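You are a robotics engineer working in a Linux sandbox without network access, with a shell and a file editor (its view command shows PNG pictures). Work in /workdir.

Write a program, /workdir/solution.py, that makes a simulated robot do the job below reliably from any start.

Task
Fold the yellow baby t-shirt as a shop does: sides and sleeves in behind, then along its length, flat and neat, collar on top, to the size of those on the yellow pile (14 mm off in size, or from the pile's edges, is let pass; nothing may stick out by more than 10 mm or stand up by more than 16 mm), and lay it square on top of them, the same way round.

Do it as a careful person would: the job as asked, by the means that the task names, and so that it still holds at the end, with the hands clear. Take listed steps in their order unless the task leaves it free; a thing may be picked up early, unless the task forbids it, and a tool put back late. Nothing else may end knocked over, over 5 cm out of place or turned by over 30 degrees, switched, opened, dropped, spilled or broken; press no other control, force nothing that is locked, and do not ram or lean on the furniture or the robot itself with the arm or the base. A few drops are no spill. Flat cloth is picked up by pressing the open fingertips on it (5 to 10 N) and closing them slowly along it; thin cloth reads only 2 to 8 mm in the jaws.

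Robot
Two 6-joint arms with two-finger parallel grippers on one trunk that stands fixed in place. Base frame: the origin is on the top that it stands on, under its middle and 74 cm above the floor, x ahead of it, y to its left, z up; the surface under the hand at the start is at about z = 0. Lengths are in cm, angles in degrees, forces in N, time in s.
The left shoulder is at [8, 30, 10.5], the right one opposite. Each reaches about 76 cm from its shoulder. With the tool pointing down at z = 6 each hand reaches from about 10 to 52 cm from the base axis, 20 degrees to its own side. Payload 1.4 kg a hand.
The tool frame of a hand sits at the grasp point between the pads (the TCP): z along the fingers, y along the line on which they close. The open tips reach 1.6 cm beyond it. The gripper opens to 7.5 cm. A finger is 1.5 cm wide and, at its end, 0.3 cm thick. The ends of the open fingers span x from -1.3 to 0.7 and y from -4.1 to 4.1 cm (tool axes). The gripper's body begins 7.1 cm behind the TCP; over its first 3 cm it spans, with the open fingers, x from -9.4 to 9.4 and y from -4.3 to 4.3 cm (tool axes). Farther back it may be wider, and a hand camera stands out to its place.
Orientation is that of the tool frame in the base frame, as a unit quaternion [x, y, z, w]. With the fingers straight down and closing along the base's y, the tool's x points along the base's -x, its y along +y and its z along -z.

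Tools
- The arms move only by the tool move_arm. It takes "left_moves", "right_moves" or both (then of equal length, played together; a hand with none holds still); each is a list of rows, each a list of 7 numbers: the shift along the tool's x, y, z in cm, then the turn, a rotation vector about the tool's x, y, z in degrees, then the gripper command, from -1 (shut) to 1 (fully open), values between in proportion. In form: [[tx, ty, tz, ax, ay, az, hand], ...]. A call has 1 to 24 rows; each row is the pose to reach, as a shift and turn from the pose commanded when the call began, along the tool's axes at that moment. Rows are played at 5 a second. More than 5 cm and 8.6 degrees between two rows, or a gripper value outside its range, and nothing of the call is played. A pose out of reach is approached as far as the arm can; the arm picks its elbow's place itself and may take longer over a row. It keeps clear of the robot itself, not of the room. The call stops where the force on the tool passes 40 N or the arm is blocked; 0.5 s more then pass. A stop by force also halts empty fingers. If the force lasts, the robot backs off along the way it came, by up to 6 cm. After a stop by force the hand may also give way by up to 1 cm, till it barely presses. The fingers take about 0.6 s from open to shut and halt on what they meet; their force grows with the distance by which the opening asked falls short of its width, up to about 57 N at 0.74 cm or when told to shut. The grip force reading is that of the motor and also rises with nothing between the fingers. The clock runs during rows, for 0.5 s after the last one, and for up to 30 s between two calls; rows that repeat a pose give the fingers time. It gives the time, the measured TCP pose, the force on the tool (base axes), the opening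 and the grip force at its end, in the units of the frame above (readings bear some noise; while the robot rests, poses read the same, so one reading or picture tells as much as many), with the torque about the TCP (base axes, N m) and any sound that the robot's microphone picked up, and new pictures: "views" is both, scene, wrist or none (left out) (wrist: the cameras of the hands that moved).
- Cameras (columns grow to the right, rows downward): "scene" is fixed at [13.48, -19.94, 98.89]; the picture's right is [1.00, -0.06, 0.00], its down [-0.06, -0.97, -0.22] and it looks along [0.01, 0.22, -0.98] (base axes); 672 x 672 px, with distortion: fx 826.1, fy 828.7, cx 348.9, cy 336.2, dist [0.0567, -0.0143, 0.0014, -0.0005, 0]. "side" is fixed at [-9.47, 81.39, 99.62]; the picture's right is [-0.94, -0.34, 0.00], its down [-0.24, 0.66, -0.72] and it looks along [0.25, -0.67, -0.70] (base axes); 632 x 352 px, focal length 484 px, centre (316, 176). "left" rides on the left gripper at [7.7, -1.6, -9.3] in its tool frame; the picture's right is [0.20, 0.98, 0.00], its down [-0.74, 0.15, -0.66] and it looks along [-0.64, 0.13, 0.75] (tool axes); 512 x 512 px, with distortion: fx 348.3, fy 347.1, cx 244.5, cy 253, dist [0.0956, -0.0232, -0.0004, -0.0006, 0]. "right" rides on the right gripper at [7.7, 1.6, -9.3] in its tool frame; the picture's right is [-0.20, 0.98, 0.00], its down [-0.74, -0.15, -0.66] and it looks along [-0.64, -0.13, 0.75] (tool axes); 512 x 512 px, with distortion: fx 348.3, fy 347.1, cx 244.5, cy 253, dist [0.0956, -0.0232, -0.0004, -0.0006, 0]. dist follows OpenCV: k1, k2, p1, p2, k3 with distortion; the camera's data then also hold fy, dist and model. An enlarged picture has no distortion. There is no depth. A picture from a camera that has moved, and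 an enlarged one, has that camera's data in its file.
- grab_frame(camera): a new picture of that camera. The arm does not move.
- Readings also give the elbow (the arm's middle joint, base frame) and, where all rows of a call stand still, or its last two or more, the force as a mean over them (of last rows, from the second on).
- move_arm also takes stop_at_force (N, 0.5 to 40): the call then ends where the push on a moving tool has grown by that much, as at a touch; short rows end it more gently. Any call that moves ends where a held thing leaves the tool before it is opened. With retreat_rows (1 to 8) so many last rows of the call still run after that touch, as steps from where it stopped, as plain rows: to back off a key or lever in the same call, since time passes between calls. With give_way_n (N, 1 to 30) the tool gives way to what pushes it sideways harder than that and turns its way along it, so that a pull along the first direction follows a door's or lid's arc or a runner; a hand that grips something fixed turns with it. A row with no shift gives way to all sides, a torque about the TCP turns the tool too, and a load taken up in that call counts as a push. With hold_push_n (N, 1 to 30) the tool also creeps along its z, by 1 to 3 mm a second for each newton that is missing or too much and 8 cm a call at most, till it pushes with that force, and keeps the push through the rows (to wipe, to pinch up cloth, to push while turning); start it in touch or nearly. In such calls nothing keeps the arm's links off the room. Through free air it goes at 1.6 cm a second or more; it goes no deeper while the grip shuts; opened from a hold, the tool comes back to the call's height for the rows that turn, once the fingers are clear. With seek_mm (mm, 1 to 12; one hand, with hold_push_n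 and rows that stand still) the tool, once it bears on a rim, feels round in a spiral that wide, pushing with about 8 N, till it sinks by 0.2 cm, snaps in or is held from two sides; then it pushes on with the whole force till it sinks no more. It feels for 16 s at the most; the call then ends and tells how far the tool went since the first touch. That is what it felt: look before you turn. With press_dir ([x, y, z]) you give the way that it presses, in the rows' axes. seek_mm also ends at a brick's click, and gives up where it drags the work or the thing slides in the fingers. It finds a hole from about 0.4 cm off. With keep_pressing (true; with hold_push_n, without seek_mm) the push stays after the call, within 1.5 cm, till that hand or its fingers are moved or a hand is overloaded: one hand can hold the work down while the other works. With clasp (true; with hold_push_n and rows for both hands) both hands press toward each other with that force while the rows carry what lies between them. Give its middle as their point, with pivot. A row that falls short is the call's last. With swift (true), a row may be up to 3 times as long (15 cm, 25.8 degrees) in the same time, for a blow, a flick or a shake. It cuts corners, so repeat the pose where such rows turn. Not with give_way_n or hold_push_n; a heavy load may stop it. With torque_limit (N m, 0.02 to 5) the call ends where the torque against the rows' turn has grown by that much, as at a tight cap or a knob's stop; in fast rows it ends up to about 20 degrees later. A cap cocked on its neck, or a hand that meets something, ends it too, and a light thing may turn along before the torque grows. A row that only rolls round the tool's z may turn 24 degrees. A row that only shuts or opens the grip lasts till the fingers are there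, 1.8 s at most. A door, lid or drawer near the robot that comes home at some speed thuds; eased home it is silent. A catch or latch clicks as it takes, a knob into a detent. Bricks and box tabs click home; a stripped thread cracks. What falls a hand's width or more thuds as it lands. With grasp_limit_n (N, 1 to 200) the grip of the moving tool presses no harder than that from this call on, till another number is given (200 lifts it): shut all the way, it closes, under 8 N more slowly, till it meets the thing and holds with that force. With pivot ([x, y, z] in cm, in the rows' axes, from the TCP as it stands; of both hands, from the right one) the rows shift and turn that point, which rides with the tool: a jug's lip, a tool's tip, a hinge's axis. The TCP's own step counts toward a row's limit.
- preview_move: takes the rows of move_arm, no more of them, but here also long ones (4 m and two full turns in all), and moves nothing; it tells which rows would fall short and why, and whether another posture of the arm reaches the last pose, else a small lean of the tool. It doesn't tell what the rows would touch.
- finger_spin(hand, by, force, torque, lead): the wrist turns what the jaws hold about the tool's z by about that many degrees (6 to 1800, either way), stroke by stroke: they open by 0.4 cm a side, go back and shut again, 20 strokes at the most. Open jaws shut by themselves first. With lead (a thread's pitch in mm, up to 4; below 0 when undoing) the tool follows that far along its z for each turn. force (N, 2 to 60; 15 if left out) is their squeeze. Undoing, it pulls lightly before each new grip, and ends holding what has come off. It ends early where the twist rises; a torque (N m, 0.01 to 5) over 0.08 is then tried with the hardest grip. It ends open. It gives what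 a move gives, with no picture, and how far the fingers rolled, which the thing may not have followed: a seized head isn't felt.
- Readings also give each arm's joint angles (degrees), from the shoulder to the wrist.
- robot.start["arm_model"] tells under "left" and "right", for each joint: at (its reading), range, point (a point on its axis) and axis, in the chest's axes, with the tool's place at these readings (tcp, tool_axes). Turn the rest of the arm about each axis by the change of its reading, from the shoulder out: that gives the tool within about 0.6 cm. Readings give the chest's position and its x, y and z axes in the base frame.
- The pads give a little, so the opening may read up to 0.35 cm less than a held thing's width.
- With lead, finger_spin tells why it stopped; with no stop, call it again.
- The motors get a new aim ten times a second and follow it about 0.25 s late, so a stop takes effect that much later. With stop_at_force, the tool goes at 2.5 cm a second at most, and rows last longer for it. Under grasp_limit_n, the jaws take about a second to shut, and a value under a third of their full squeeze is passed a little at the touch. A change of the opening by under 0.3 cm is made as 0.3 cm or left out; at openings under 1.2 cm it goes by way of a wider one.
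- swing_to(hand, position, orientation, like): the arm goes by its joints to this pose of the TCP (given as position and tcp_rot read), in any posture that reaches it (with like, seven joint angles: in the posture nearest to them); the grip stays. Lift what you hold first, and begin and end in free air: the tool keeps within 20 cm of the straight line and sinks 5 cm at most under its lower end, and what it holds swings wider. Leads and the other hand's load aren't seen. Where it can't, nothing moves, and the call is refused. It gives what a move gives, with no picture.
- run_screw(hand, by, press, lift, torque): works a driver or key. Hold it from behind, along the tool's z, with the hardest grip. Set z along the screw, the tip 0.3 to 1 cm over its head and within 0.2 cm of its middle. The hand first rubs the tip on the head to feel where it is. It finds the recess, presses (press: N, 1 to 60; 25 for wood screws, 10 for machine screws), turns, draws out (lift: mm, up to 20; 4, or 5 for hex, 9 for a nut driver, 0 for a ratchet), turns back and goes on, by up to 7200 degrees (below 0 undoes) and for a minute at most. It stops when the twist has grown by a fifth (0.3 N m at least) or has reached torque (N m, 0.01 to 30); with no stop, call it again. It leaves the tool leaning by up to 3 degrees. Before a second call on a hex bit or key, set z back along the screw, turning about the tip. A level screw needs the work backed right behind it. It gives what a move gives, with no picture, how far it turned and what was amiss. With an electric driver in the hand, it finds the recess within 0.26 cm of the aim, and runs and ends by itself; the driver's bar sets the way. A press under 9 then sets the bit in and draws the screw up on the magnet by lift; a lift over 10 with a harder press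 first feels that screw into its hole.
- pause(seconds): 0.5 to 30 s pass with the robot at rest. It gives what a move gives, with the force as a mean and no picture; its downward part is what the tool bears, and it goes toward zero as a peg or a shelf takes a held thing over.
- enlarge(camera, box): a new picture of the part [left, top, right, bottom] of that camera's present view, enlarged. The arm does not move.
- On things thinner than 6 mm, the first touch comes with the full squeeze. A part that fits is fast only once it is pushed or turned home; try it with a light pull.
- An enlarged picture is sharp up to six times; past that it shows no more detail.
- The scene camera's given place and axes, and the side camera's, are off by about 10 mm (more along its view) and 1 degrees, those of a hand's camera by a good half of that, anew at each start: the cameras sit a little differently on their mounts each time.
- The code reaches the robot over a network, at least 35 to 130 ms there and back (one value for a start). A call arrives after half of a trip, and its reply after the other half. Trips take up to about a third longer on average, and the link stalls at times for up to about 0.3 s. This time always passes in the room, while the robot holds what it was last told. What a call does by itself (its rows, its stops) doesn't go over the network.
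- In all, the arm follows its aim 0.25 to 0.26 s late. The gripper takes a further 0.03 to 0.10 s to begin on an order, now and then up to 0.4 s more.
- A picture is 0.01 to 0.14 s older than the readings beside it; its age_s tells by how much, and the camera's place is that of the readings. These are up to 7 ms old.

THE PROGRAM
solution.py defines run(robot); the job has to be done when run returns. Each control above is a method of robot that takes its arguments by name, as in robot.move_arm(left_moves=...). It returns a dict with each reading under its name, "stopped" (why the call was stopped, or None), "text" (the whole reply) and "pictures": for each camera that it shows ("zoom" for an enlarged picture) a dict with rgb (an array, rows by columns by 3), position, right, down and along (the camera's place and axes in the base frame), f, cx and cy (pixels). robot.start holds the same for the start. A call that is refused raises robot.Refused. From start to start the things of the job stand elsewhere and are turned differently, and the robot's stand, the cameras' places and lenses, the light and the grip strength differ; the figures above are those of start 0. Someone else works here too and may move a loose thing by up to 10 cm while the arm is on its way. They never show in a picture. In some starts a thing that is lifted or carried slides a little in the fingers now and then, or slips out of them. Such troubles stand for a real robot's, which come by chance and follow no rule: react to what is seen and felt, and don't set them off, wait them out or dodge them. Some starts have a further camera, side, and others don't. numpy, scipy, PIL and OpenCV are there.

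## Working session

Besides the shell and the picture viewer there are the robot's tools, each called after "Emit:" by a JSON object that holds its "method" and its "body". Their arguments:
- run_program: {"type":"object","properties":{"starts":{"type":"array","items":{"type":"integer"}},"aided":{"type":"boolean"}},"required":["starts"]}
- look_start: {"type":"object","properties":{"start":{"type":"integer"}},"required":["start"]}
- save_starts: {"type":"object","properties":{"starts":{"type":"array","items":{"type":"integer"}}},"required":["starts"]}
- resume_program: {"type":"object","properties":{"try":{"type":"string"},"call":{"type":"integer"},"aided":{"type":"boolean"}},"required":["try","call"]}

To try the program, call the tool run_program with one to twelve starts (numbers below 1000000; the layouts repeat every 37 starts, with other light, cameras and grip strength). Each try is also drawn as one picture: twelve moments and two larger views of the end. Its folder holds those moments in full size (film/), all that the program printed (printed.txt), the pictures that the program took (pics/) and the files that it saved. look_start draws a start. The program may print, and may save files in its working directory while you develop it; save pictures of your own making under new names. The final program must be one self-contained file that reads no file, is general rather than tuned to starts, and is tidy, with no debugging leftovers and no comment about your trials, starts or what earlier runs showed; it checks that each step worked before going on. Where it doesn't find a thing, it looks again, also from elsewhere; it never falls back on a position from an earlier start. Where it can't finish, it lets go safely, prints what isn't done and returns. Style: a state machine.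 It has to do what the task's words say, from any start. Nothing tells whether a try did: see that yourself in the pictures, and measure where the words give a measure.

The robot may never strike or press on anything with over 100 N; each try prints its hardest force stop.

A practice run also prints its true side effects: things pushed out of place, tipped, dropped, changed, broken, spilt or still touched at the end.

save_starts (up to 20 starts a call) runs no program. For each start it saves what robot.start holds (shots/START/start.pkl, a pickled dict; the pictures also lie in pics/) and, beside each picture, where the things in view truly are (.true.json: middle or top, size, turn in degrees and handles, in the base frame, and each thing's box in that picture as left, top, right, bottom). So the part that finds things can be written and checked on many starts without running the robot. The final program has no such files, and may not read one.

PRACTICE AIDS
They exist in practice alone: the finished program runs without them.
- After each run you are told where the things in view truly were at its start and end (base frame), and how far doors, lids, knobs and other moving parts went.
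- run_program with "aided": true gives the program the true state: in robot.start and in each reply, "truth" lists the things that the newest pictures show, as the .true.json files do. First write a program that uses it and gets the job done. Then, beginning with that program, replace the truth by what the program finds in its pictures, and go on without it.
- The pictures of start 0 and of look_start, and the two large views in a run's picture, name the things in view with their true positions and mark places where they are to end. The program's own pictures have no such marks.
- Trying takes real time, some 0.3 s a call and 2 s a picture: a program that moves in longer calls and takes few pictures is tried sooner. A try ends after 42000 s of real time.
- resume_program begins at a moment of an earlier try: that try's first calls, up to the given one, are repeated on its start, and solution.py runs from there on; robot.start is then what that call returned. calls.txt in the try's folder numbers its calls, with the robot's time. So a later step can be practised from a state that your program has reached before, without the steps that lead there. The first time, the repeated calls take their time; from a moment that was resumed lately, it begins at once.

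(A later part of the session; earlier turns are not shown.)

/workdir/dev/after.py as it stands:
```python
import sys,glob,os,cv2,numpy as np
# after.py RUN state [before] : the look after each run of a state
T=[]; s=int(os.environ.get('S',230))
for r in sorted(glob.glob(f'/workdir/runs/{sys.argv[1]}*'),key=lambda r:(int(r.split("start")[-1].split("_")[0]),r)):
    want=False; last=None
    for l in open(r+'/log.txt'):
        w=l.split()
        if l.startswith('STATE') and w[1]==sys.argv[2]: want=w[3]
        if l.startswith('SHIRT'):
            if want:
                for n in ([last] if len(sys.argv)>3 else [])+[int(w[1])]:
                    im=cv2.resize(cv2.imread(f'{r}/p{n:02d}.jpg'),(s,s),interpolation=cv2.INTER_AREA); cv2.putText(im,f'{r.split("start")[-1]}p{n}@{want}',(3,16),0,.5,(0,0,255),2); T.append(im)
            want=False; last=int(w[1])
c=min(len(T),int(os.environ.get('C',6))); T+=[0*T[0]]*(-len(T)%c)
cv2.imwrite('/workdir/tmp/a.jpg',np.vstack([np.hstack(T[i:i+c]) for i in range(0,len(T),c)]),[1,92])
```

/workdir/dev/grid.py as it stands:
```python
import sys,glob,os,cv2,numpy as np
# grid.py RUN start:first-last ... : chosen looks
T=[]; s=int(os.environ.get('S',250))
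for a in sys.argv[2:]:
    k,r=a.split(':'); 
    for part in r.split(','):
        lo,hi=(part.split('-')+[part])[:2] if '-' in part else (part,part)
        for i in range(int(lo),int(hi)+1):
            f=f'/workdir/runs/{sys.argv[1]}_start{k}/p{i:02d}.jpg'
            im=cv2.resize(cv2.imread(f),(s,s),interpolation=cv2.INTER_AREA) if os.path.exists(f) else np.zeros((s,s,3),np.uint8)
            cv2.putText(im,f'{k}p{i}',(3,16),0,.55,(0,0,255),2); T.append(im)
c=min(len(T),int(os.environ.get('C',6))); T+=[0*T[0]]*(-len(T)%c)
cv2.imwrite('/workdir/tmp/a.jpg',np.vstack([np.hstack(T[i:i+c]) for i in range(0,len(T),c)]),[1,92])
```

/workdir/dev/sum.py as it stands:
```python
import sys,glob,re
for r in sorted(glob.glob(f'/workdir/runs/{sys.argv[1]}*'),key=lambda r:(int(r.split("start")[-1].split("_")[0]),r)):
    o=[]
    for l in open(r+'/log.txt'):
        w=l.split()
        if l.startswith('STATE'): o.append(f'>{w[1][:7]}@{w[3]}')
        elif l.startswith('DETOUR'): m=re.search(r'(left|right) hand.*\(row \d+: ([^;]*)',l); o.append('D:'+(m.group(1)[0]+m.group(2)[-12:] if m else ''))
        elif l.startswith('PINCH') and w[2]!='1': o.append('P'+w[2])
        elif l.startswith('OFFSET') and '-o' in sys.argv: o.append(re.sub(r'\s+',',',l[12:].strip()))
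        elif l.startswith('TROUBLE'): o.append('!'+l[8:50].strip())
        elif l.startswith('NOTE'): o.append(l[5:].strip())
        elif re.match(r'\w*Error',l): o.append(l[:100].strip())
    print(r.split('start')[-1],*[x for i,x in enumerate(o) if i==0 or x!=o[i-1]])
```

```bash
cd /workdir && python3 dev/sum.py 115 && cat dev/h.py | head -72 && ls runs/115_start17 | head -80
```

```text
17 >learn_a@0 >survey@52 >survey@58 >look_ov@60 >spread@61 >look_ov@63 >spread@65 >look_ov@74 rect 0.97 [1.3 0.6] >spread@76 >look_ov@86 rect 0.66 [0.6 2.9] >spread@88 >look_ov@90 rect 0.69 [0.4 2.8] >spread@93 >look_ov@102 rect 1.0 [0.2 0.6] >turn_ov@104 >look_ov@113 flat [1.  1.  0.7 1. ] [19.2 17.6] 868 >draw_sl@116 >look_ov@120 flat [1.  1.  0.6 1. ] [20.7 20.9] 888 >draw_sl@123 >look_ov@127 flat [1. 1. 1. 1.] [21.1 21. ] 907 >fold_si@130 >check_s@137 r [6.3 6.2 6.3 6.4 6.5] >fold_si@140 >check_s@147 r [6.3 6.5 6.8 7.  7.1] l [6.3 6.3 6.9 7.1 7.2] >press_s@149 >fold_le@153 P3 >check_l@166 >press@168 K [15.1 17.5] 5 >turn_pa@173 K [16.  17.9] 6 >turn_pa@177 K [16.  18.2] 89 >turn_pa@181 K [15.8 18. ] 185 >fetch_p@183 >fetch_p@189 >stack@192 K [16.1 17.2] 180 V [-0.1  0. ] -0.2 P2 >check_s@206 >smooth@208 laid top 11.7 mid [0.9 0.1] neck [-0.1  7.6] c [-6.0,-6.4] [-6.7,8.1] [7.5,9.1] [7.9,-6.8] p [0.6 0.1] 4 >square_@225 square top 8.9 mid [0.8 0.2] neck [1.1 8.6] c [-5.9,-6.9] [-7.6,8.1] [8.0,9.1] [7.9,-7.0] p [0.6 0.1] 4 Q [-7.3 -7.6] [9. 9.] >put_bac@228 >put_bac@230 B [0.4 1.7] 2 >put_bac@234 B [-0.4  3.9] 8 >finish@238 end top 9.0 mid [0.4 0. ] neck [0.7 8.6] c [7.6,-7.0] [-6.2,-7.1] [-7.9,8.0] [7.3,8.7] P [0.5 1.2] 4
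20 >learn_a@0 >survey@52 >survey@58 >look_ov@60 >spread@61 >look_ov@63 >spread@65 >look_ov@74 rect 0.79 [3.7 0.3] >spread@76 >look_ov@85 rect 0.68 [3.1 0.3] >spread@87 >look_ov@96 rect 1.0 [0.5 0. ] >turn_ov@98 >look_ov@107 flat [1.  0.9 0.6 0.7] [18.  13.6] 819 rect 0.76 [ 3.6 -0.1] >spread@109 >look_ov@111 rect 0.72 [0.6 4.7] >spread@113 >look_ov@115 rect 0.76 [0.6 4.7] >spread@117 >look_ov@126 rect 0.6 [0.2 3.4] >spread@128 >look_ov@137 rect 0.62 [4.9 0.1] >spread@139 >look_ov@148 >spread@150 >look_ov@160 >spread@162 >look_ov@171 >spread@173 >look_ov@182 >spread@184 >look_ov@193 >spread@195 >look_ov@204 >spread@206 >look_ov@215 >spread@217 >look_ov@226 >spread@228 >look_ov@237 >spread@239 >look_ov@248 >spread@250 >look_ov@259 >spread@261 >look_ov@270
23 >learn_a@0 >survey@52 >look_ov@55 >spread@56 >look_ov@58 >spread@60 >look_ov@69 rect 0.99 [1.  0.6] >turn_ov@71 >look_ov@80 flat [1.  1.  0.8 1. ] [17.2 14.4] 820 rect 0.78 [0.4 4. ] >spread@82 >look_ov@84 rect 0.76 [0.4 4.3] >spread@86 >look_ov@95 rect 0.65 [0.2 3. ] >spread@97 >look_ov@99 rect 0.66 [0.1 3.2] >spread@101 >look_ov@110 rect 1.0 [-0.1  0.4] >turn_ov@112 >look_ov@121 flat [1. 1. 1. 1.] [20.5 19.2] 919 >draw_sl@123 >look_ov@126 flat [1. 1. 1. 1.] [21.4 20.9] 952 >fold_si@128 >check_s@135 r [6.6 6.6 6.6 6.6 6.6] >fold_si@137 >check_s@144 r [7.4 7.5 7.5 7.4 7.5] l [7.4 7.4 7.4 7.6 7.6] >press_s@146 >fold_le@150 P2 >check_l@162 >press@164 K [17.  17.3] -4 >turn_pa@169 K [17.8 17.7] -7 >turn_pa@172 K [17.8 17.7] 2 >fetch_p@174 >fetch_p@179 >stack@180 K [17.7 17.3] -1 V [0.8 0.2] 4.2 P2 >check_s@193 >turn_pa@195 K [15.4 13.1] -7 !the folded shirt measures 15.4 by 13.1 cm >start_o@198 >put_bac@198 >put_bac@201 !the pile is not found >put_bac@219 !the pile is not found >put_bac@236 !the pile is not found >put_bac@253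 !the pile is not found >give_up@270
26 >learn_a@0 cal l 7 8 >survey@48 >survey@53 >look_ov@55 >spread@56 >look_ov@58 >spread@60 >look_ov@69 rect 0.98 [0.1 1.3] >spread@71 >look_ov@73 rect 0.96 [0.1 1.4] >spread@75 >look_ov@84 rect 1.0 [-0.1  0.6] >turn_ov@87 >look_ov@97 flat [1.  1.  1.  0.9] [20.5 20.4] 964 >draw_sl@100 >look_ov@103 flat [1. 1. 1. 1.] [21.4 21.4] 981 >fold_si@106 >check_s@113 l [9.2 9.4 5.9 6.5 6.6] >fold_si@116 >check_s@123 l [10.2  9.4  6.4  6.8  6.8] r [6.9 6.6 6.5 7.5 8. ] >press_s@126 >fold_le@130 P15 !the fingers do not get hold of the cloth >check_l@155 >check_s@159 l [10.2  9.   6.6  7.3  7.4] r [7.3 7.1 6.9 7.4 7.7] >press_s@162 >fold_le@166 P8 >check_l@185 >press@188 K [15.8 17.4] -3 >turn_pa@195 K [15.9 18.6] -4 >turn_pa@200 K [15.9 18.9] -88 >turn_pa@204 K [16.2 19. ] -178 >fetch_p@206 >fetch_p@212 >stack@215 K [16.  17.4] -180 V [0.  0.2] 0.4 P2 >check_s@229 >smooth@231 laid top 10.6 mid [ 0.5 -3.1] neck [-0.7  7.6] c [7.2,-9.6] [-5.3,-9.8] [-5.9,6.2] [7.0,5.7] p [ 0.5 -0.3] 1 >square_@248 square top 9.2 mid [-0.  -3.1] neck [-1.6  7.5] c [5.3,-10.7] [-5.9,-10.2] [-7.1,6.4] [7.6,6.0] p [ 0.5 -0.3] 1 Q [ -9.1 -11.6] [7.7 8.1] >put_bac@251 >put_bac@253 B [ 1.7 -0.2] -2 >put_bac@257 B [0.9 1.3] 3 >finish@261 end top 9.3 mid [ 0.  -3.1] neck [-1.5  7.6] c [-5.6,-10.2] [-7.0,6.4] [7.3,5.7] [6.7,-9.6] P [-0.3 -1.8] 1
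27 >learn_a@0 >survey@52 >survey@57 >look_ov@59 >spread@60 >look_ov@62 >spread@64 >look_ov@73 rect 0.96 [1.2 1.7] >spread@75 >look_ov@84 rect 1.0 [1.  1.1] >turn_ov@86 >look_ov@95 flat [1.  1.  0.9 1. ] [17.  17.6] 850 >draw_sl@97 >look_ov@100 flat [1.  1.  0.7 1. ] [20.7 20.2] 881 >fold_si@102 >check_s@109 r [4.8 5.7 6.1 6.6 6.6] >fold_si@111 >check_s@118 r [6.3 6.9 7.1 7.5 7.7] l [6.8 6.8 7.  7.6 7.7] >press_s@120 >fold_le@124 P2 >check_l@136 >press@138 K [15.4 17.3] -3 >turn_pa@143 K [16.3 17.3] -4 >turn_pa@147 K [16.2 17.5] -93 >turn_pa@151 K [16.4 17.5] -181 >fetch_p@153 >fetch_p@160 >fetch_p@167 >stack@168 K [16.4 17.4] -181 V [ 0.5 -0.3] 0.3 P2 >check_s@181 >smooth@183 laid top 10.7 mid [-0.6  0.1] neck [0.2 6.9] c [-7.8,-6.8] [-7.8,7.9] [6.1,8.0] [6.2,-6.6] p [0. 0.] 0 >square_@200 square top 9.5 mid [-0.8  0.2] neck [-1.   8.6] c [-8.0,-7.3] [-8.1,9.0] [6.6,8.5] [6.0,-7.2] p [0. 0.] 0 Q [-9.6 -7.7] [7.2 9. ] >put_bac@203 D:lhe other arm !a pose is out of reach >put_bac@211 B [-15.8  -0.7] -25 >put_bac@218 B [2.5 0.2] -5 >put_bac@223 B [ 1.  -0.6] -7 >finish@225 end top 9.5 mid [-1.2  0.2] neck [-1.1  8.6] c [-8.6,-7.0] [-8.3,9.1] [6.3,8.4] [5.4,-7.2] P [-0.3  0.3] 10
28 >learn_a@0 >survey@52 >survey@57 >look_ov@59 >spread@60 >look_ov@62 >spread@64 >look_ov@73 rect 0.99 [0.1 0.5] >turn_ov@75 >look_ov@84 flat [1. 1. 1. 1.] [16.5 18.6] 881 >draw_sl@86 >look_ov@89 flat [1. 1. 1. 1.] [20.5 20.8] 911 >fold_si@91 >check_s@98 l [11.4  9.4  7.1  7.2  7.3] >fold_si@100 >check_s@107 l [11.1  8.6  7.1  7.5  7.5] r [7.2 7.3 7.  7.5 7.5] >press_s@109 >fold_le@113 P9 >check_l@132 >press@134 K [19.1 17.3] -2 !the folded shirt measures 19.1 by 17.3 cm >start_o@136 >survey@136 >look_ov@138 >spread@139 >look_ov@148 >spread@150 >look_ov@159 rect 0.75 [ 2.2 -0.1] >spread@161 >look_ov@163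 rect 0.72 [2.5 0.1] >spread@165 >look_ov@174 rect 1.0 [0.5 0.2] >turn_ov@176 >look_ov@186 flat [1.  1.  0.6 1. ] [19.5 14.7] 857 rect 0.71 [2.7 0.1] >spread@188 >look_ov@197 rect 1.0 [0.4 0.1] >turn_ov@199 >look_ov@208 flat [1. 1. 1. 1.] [19.1 15.6] 876 >draw_sl@210 >look_ov@213 flat [1. 1. 1. 1.] [20.4 16.6] 899 >draw_sl@215 >look_ov@218 flat [1. 1. 1. 1.] [20.9 17.3] 899 >fold_si@220 >check_s@227 r [5.7 6.9 7.6 8.3 8.4] >fold_si@229 >check_s@236 r [6.5 6.9 7.1 6.8 6.8] l [7.5 6.2 7.2 7.9 8. ] >press_s@238
33 >learn_a@0 >survey@52 >survey@57 >look_ov@59 >spread@60 >look_ov@62 >spread@64 >look_ov@73 rect 0.99 [0.6 0.5] >turn_ov@76 >look_ov@86 flat [1.  1.  1.  0.8] [19.2 18.6] 905 >draw_sl@89 >look_ov@93 flat [1. 1. 1. 1.] [21.1 21.4] 962 >fold_si@96 >check_s@103 l [9.9 8.1 6.2 6.6 6.6] >fold_si@105 >check_s@112 l [10.6  8.4  7.1  7.2  7.1] r [10.6  7.4  6.9  7.5  7.8] >press_s@114 >fold_le@118 P2 >check_l@130 >press@132 K [18.9 18.4] -16 !the folded shirt measures 18.9 by 18.4 cm >start_o@134 >survey@134 >look_ov@136 >spread@137 >look_ov@139 >spread@141 >look_ov@143 >spread@145 >look_ov@154 >spread@157 >look_ov@167 rect 1.0 [0.1 1.1] >turn_ov@170 >look_ov@180 flat [1.  1.  0.9 0.8] [16.9 17. ] 849 >draw_sl@183 >look_ov@187 flat [1.  1.  0.4 0.4] [19.7 19.8] 841 rect 0.66 [3.3 0.5] >spread@190 >look_ov@199 rect 1.0 [-0.   0.2] >turn_ov@202 >look_ov@212 flat [1. 1. 1. 1.] [20.  18.9] 922 >draw_sl@215 >look_ov@219 flat [1. 1. 1. 1.] [21.2 21.3] 936 >fold_si@222 >check_s@229 l [6.1 6.3 6.4 6.2 6. ] >fold_si@231 >check_s@238 l [7.  7.3 7.5 7.1 6.9] r [7.4 7.1 6.8 7.6 7.7] >press_s@240
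36 >learn_a@0 >survey@52 >survey@57 >look_ov@59 >spread@60 >look_ov@62 >spread@64 >look_ov@66 >spread@68 >look_ov@77 rect 0.93 [0.3 2. ] >spread@80 >look_ov@89 rect 0.97 [0.4 1.7] >spread@91 >look_ov@100 rect 1.0 [0.3 1. ] >turn_ov@102 >look_ov@111 flat [1. 1. 1. 1.] [17.9 18.1] 852 >draw_sl@114 >look_ov@117 flat [1. 1. 1. 0.] [21. 21.] 885 rect 0.82 [ 8.1 -0.4] >spread@119 >look_ov@128 rect 1.0 [0.  0.4] >turn_ov@130 >look_ov@139 flat [1.  1.  0.5 0. ] [16.3 19.5] 820 rect 0.87 [7.9 0.3] >spread@141 >look_ov@150 rect 1.0 [-0.2  0.2] >turn_ov@152 >look_ov@161 flat [1.  1.  0.2 0. ] [19.3 13.8] 804 rect 0.81 [0.5 1.9] >spread@164 >look_ov@173 rect 1.0 [0.2 0.2] >turn_ov@175 >look_ov@184 flat [1. 1. 1. 1.] [19.3 16.7] 892 >draw_sl@186 >look_ov@189 flat [1. 1. 1. 1.] [20.8 17.6] 905 >draw_sl@191 >look_ov@194 flat [1. 1. 1. 1.] [21. 18.] 907 >fold_si@196 >check_s@203 r [6.3 6.8 7.  7.4 7.7] >fold_si@205 >check_s@212 r [6.3 6.7 6.9 7.3 7.3] l [6.7 6.7 6.7 6.9 7.2] >press_s@215 >fold_le@219 P2 >check_l@232 >press@234 K [15.  19.9] -6 >turn_pa@240 K [15.8 16.3] -9 >turn_pa@244 K [15.9 15.4] 2 >fetch_p@247 >fetch_p@253
"""dev harness round src/motion.py"""
import sys,os,time,pickle; sys.path[:0]=['/workdir/src','/workdir/dev']
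from motion import *
from lib import project,topview,rigid2
from tv import grid
A=np.array
REF=[[21.0, 5.8, 0.2], [18.4, 2.6, 0.2], [28.9, -4.2, 0.2], [13.4, -1.0, 1.2],[16.7, 9.4, 0.3]]
def startno(): return int(os.getcwd().split('start')[-1].split('_')[0]) if 'start' in os.getcwd() else 0
def variant():
    import fcntl
    with open('/workdir/tmp/queue','r+') as f:
        fcntl.flock(f,fcntl.LOCK_EX); L=f.read().split('\n'); f.seek(0); f.truncate(); f.write('\n'.join(L[1:]))
    print('variant',L[0]); return eval('dict('+L[0]+')')
class Proxy:
    def __init__(s,robot): s._r=robot; s.start=robot.start; s.Refused=robot.Refused; s.calls=0; s.truth=robot.start.get('truth')
    def __getattr__(s,n):
        def f(**k):
            r=getattr(s._r,n)(**k); s.calls+=1
            if r.get('truth'): s.truth=r['truth']
            return r
        return f
class Dev(Motion):
    def __init__(s,robot,state=None):
        s.f=open('log.txt','w',buffering=1); s.t0=time.time(); s.mem={}; s.start=startno(); s.tag=''
        if not state: return super().__init__(Proxy(robot))
        s.robot=Proxy(robot); d=pickle.load(open('/workdir/runs/'+state+'.pkl','rb')); s.robot.calls,s.robot.truth=d.pop('calls'),d.pop('truth'); s.__dict__.update(d); s.pile_top=6
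        if not isinstance(s.pile,Frame): s.pile=Frame(s.mem['pile'][:2],s.mem['pyaw']+90)
    def log(s,*a): print(*a,file=s.f)
    def save(s,name):
        s.log('SAVE',name,s.robot.calls); pickle.dump(dict({k:getattr(s,k) for k in('arm','aim','grip','reading','mem','pile')},calls=s.robot.calls,truth=s.robot.truth),open(name+'.pkl','wb'))
    def things(s): t=s.robot.truth; return t['things'] if isinstance(t,dict) else t
    def shirt(s): return next((x for x in s.things() if x['name'].startswith('yellow baby')),None)
    def plan(s,paths):
        t=time.process_time(); p=super().plan(paths); s.log(f'  plan cost={p.cost:.1f} clash={p.clash:.1f} cpu={time.process_time()-t:.1f}'); return p
    def send(s,nodes,**k):
        try: super().send(nodes,**k)
        except Trouble as e: s.log('TROUBLE',e,[l for l in s.reading['text'].split('\n') if 'reach' in l]); raise
        finally:
            s.log(f"{s.tag} #{s.robot.calls} t={s.reading['time_s']} w={time.time()-s.t0:.0f}",*[f"| {h[0]} {s.tip(h).round(1)} d={(s.tip(h)-s.aim[h][:3]).round(1)} {s.aim[h][3:].round()} o={s.opening(h)}" for h in nodes])
    def cam(s,c):
        if c not in s.mem: s.mem[c]={k:v for k,v in s.robot.grab_frame(camera=c)['pictures'][c].items() if k!='rgb'}
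        return s.mem[c]
    def zoom(s,name,c,half=24,z=0):
        cam=s.cam('scene'); u=project(cam,A([[c[0]+i*half,c[1]+j*half,z] for i in(-1,1) for j in(-1,1)])); m=project(cam,at(c,z))[0]; r=min(335,np.linalg.norm(u[0]-u[1])*.58)
        m=np.clip(m,r,672-r); p=s.robot.enlarge(camera='scene',box=[int(v) for v in(*(m-r),*(m+r))])['pictures']['zoom']
        x,y,res=(c[0]-half,c[0]+half),(c[1]-half,c[1]+half),300/half
        cv2.imwrite(name+'.jpg',grid(topview(p,z,x,y,res),x,y,res)[...,::-1])
        x=s.shirt() if s.robot.truth else None
        if x: s.log('   truth',name,*[f'{k}={x[k]}'.replace(' ','') for k in('centre','top_z','own_corners','neck','lies_open','corners') if k in x])
    def sideview(s,name,c,half=15):
        cam=s.cam('side'); m=project(cam,A(c,float))[0]; r=min(170,half*cam['f']/distance(c,cam['position'])); m=np.clip(m,r,[632-r,352-r])
        cv2.imwrite(name+'.jpg',cv2.resize(s.robot.enlarge(camera='side',box=[int(v) for v in(*(m-r),*(m+r))])['pictures']['zoom']['rgb'],(600,600))[...,::-1])
    def approach(s,tracks,z=-.8,lean=None):
        """tracks: hand -> [(point,jaws), stops...]"""
        paths={}
        for h,t in tracks.items():
            p,j=t[0]
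            l=lean[h] if lean else (0,0); paths[h]=[Stop(at(p,9),j,FREE,l),Stop(at(p,max(z,0)+3.3),j,TOUCH,l),Stop(at(p,z),j,TOUCH,l,speed=9)]+list(t[1:])
        return s.plan(paths)
    def pinch(s,plan,op=4,over=1):
        hands=list(plan.nodes); s.tag='down'; s.play(plan,2,opening=op); todo=hands
        for k in range(3):
            s.tag='close'; s.shift({h:[0,0,-.03*(over>1)*over] for h in todo},rows=over,opening=0,over=over)
            s.log('PINCH',k,over,*[(h,s.opening(h)) for h in todo])
            todo=[h for h in todo if s.opening(h)<.1]
            if not todo: return
            s.tag='retry'; s.shift({h:[0,0,2.5] for h in todo},rows=2); s.shift({h:[0,0,0] for h in todo},opening=op+1); s.shift({h:[0,0,-2.8] for h in todo},rows=3)
        raise Trouble('pinch')
    def release(s,op=3,hands=HANDS):
        s.tag='open'; s.shift({h:[0,0,0] for h in hands},opening=op)
    def park(s,hands=HANDS,up=7):
        s.tag='park'; s.go({h:[Stop(s.aim[h][:3]+[0,0,up],s.aim[h][3]+90,HOLD),Stop([27,SIDE[h]*42,14],None)] for h in hands})
calls.txt
check_length_166.pkl
check_sides_137.pkl
check_sides_147.pkl
check_stack_206.pkl
draw_sleeves_116.pkl
draw_sleeves_123.pkl
end_241.pkl
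fetch_pile_183.pkl
fetch_pile_189.pkl
film
film.png
finish_238.pkl
fold_length_153.pkl
fold_side_130.pkl
fold_side_140.pkl
learn_arms_0.pkl
log.txt
look_over_102.pkl
look_over_113.pkl
look_over_120.pkl
look_over_127.pkl
look_over_60.pkl
look_over_63.pkl
look_over_74.pkl
look_over_86.pkl
look_over_90.pkl
p01.jpg
p02.jpg
p03.jpg
p04.jpg
p05.jpg
p06.jpg
p07.jpg
p08.jpg
p09.jpg
p10.jpg
p11.jpg
p12.jpg
p13.jpg
p14.jpg
p15.jpg
p16.jpg
p17.jpg
p18.jpg
p19.jpg
p20.jpg
p21.jpg
p22.jpg
p23.jpg
p24.jpg
p25.jpg
p26.jpg
p27.jpg
p28.jpg
p29.jpg
p30.jpg
p31.jpg
p32.jpg
pics
press_168.pkl
press_sides_149.pkl
printed.txt
put_back_228.pkl
put_back_230.pkl
put_back_234.pkl
smooth_208.pkl
solution.py
spread_61.pkl
spread_65.pkl
spread_76.pkl
spread_88.pkl
spread_93.pkl
square_up_225.pkl
stack_192.pkl
survey_52.pkl
survey_58.pkl
turn_over_104.pkl
turn_packet_173.pkl
turn_packet_177.pkl
```

```bash
cd /workdir && S=250 C=6 python3 dev/after.py 115 fold_side
```

```text
(no output)
```

View /workdir/tmp/a.jpg

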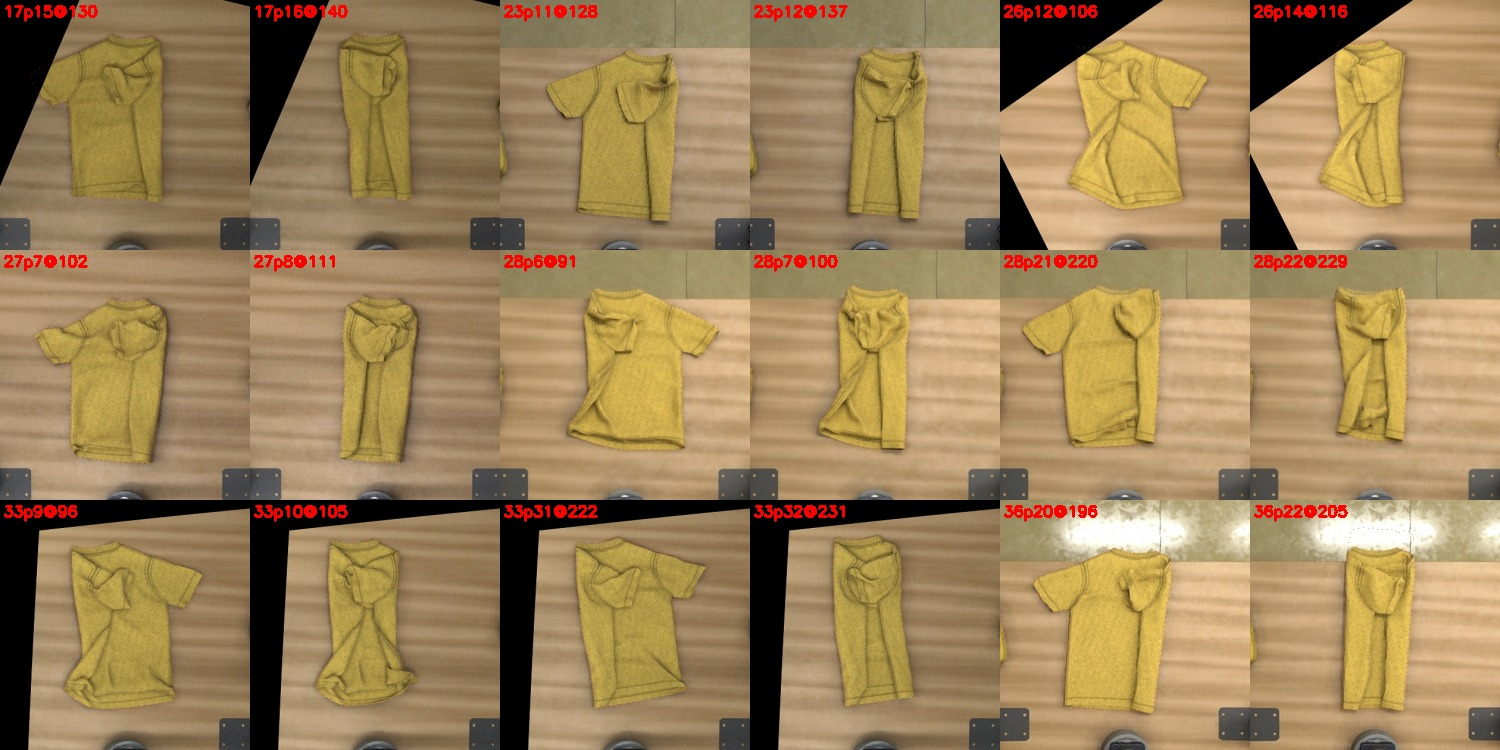

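```bash
cd /workdir; grep -n -i "tuck\|hem_corner\|def fold_hem" -r tmp/src_* dev/*.py | head -20; ls tmp | head -100
```

```text
dev/p.py:174:def tuck(b,P,v0,Q,v,H=13.5,L=12,drag=4,op=3.5,zr=1.5,zl=3,tilt=15,dry=False,look=None,rel=2.5,taut=.3,across=False,splay=0,z=-.8):
dev/p.py:184:    b.pinch(plan,op); b.tag='tuck'
dev/p.py:187:def sidetuck(b,F,G,s,hemhand,c=8.5,**k):
dev/p.py:189:    return tuck(b,{h:F.point(s*c,U[h]) for h in HANDS},s*F.left,{h:G.point(s*c,U[h]) for h in HANDS},s*G.left,**k)
dev/p.py:190:def endtuck(b,F,G,u=16,w=6.3,**k):
dev/p.py:191:    return tuck(b,{h:F.point(G.side(h)*w,u) for h in HANDS},-F.up,{h:G.point(G.side(h)*w,u) for h in HANDS},-G.up,**{**dict(H=17.5,L=15,drag=3,op=4,zr=2.2,zl=4),**k})
a.jpg
a1.jpg
b.jpg
c1.py
c10.py
c11.py
c12.py
c13.py
c14.py
c15.py
c16.py
c2.py
c2b.py
c3.py
c4.py
c5.py
c6.py
c7.py
c8.py
c9.py
col.py
cov.py
cuffs.pkl
cuffs2.pkl
d1.py
d2.py
d3.py
d4.py
d5.py
d6.py
d7.py
dry
e.py
e1.py
e2.py
e3.py
e4.py
e5.py
e6.py
e7.py
fit.py
fit2.py
fit3.py
heap.py
job_twohand.py
k.py
k2.py
lab.py
lay.pkl
lay.py
ld.py
log.txt
m0.jpg
m1.jpg
m2.jpg
m3.jpg
mont.py
out.txt
pl.py
probe.pkl
queue
r1.py
r2.py
r3.py
reach.py
src_113
src_ctx10a
src_ctx11a
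src_ctx11b
src_ctx12a
src_ctx13a
src_ctx9
start13
stub.py
t.py
t1.py
t10.py
t11.py
t12.py
t13.py
t14.py
t15.py
t16.py
t17.py
t18.py
t2.py
t3.py
t4.py
t5.py
t6.py
t7.py
t8.py
t9.py
tips.py
tpl.py
v.py
z.py
```

```bash
cd /workdir && S=300 C=5 python3 dev/grid.py 115 23:12-21 26:15-24
```

```text
(no output)
```

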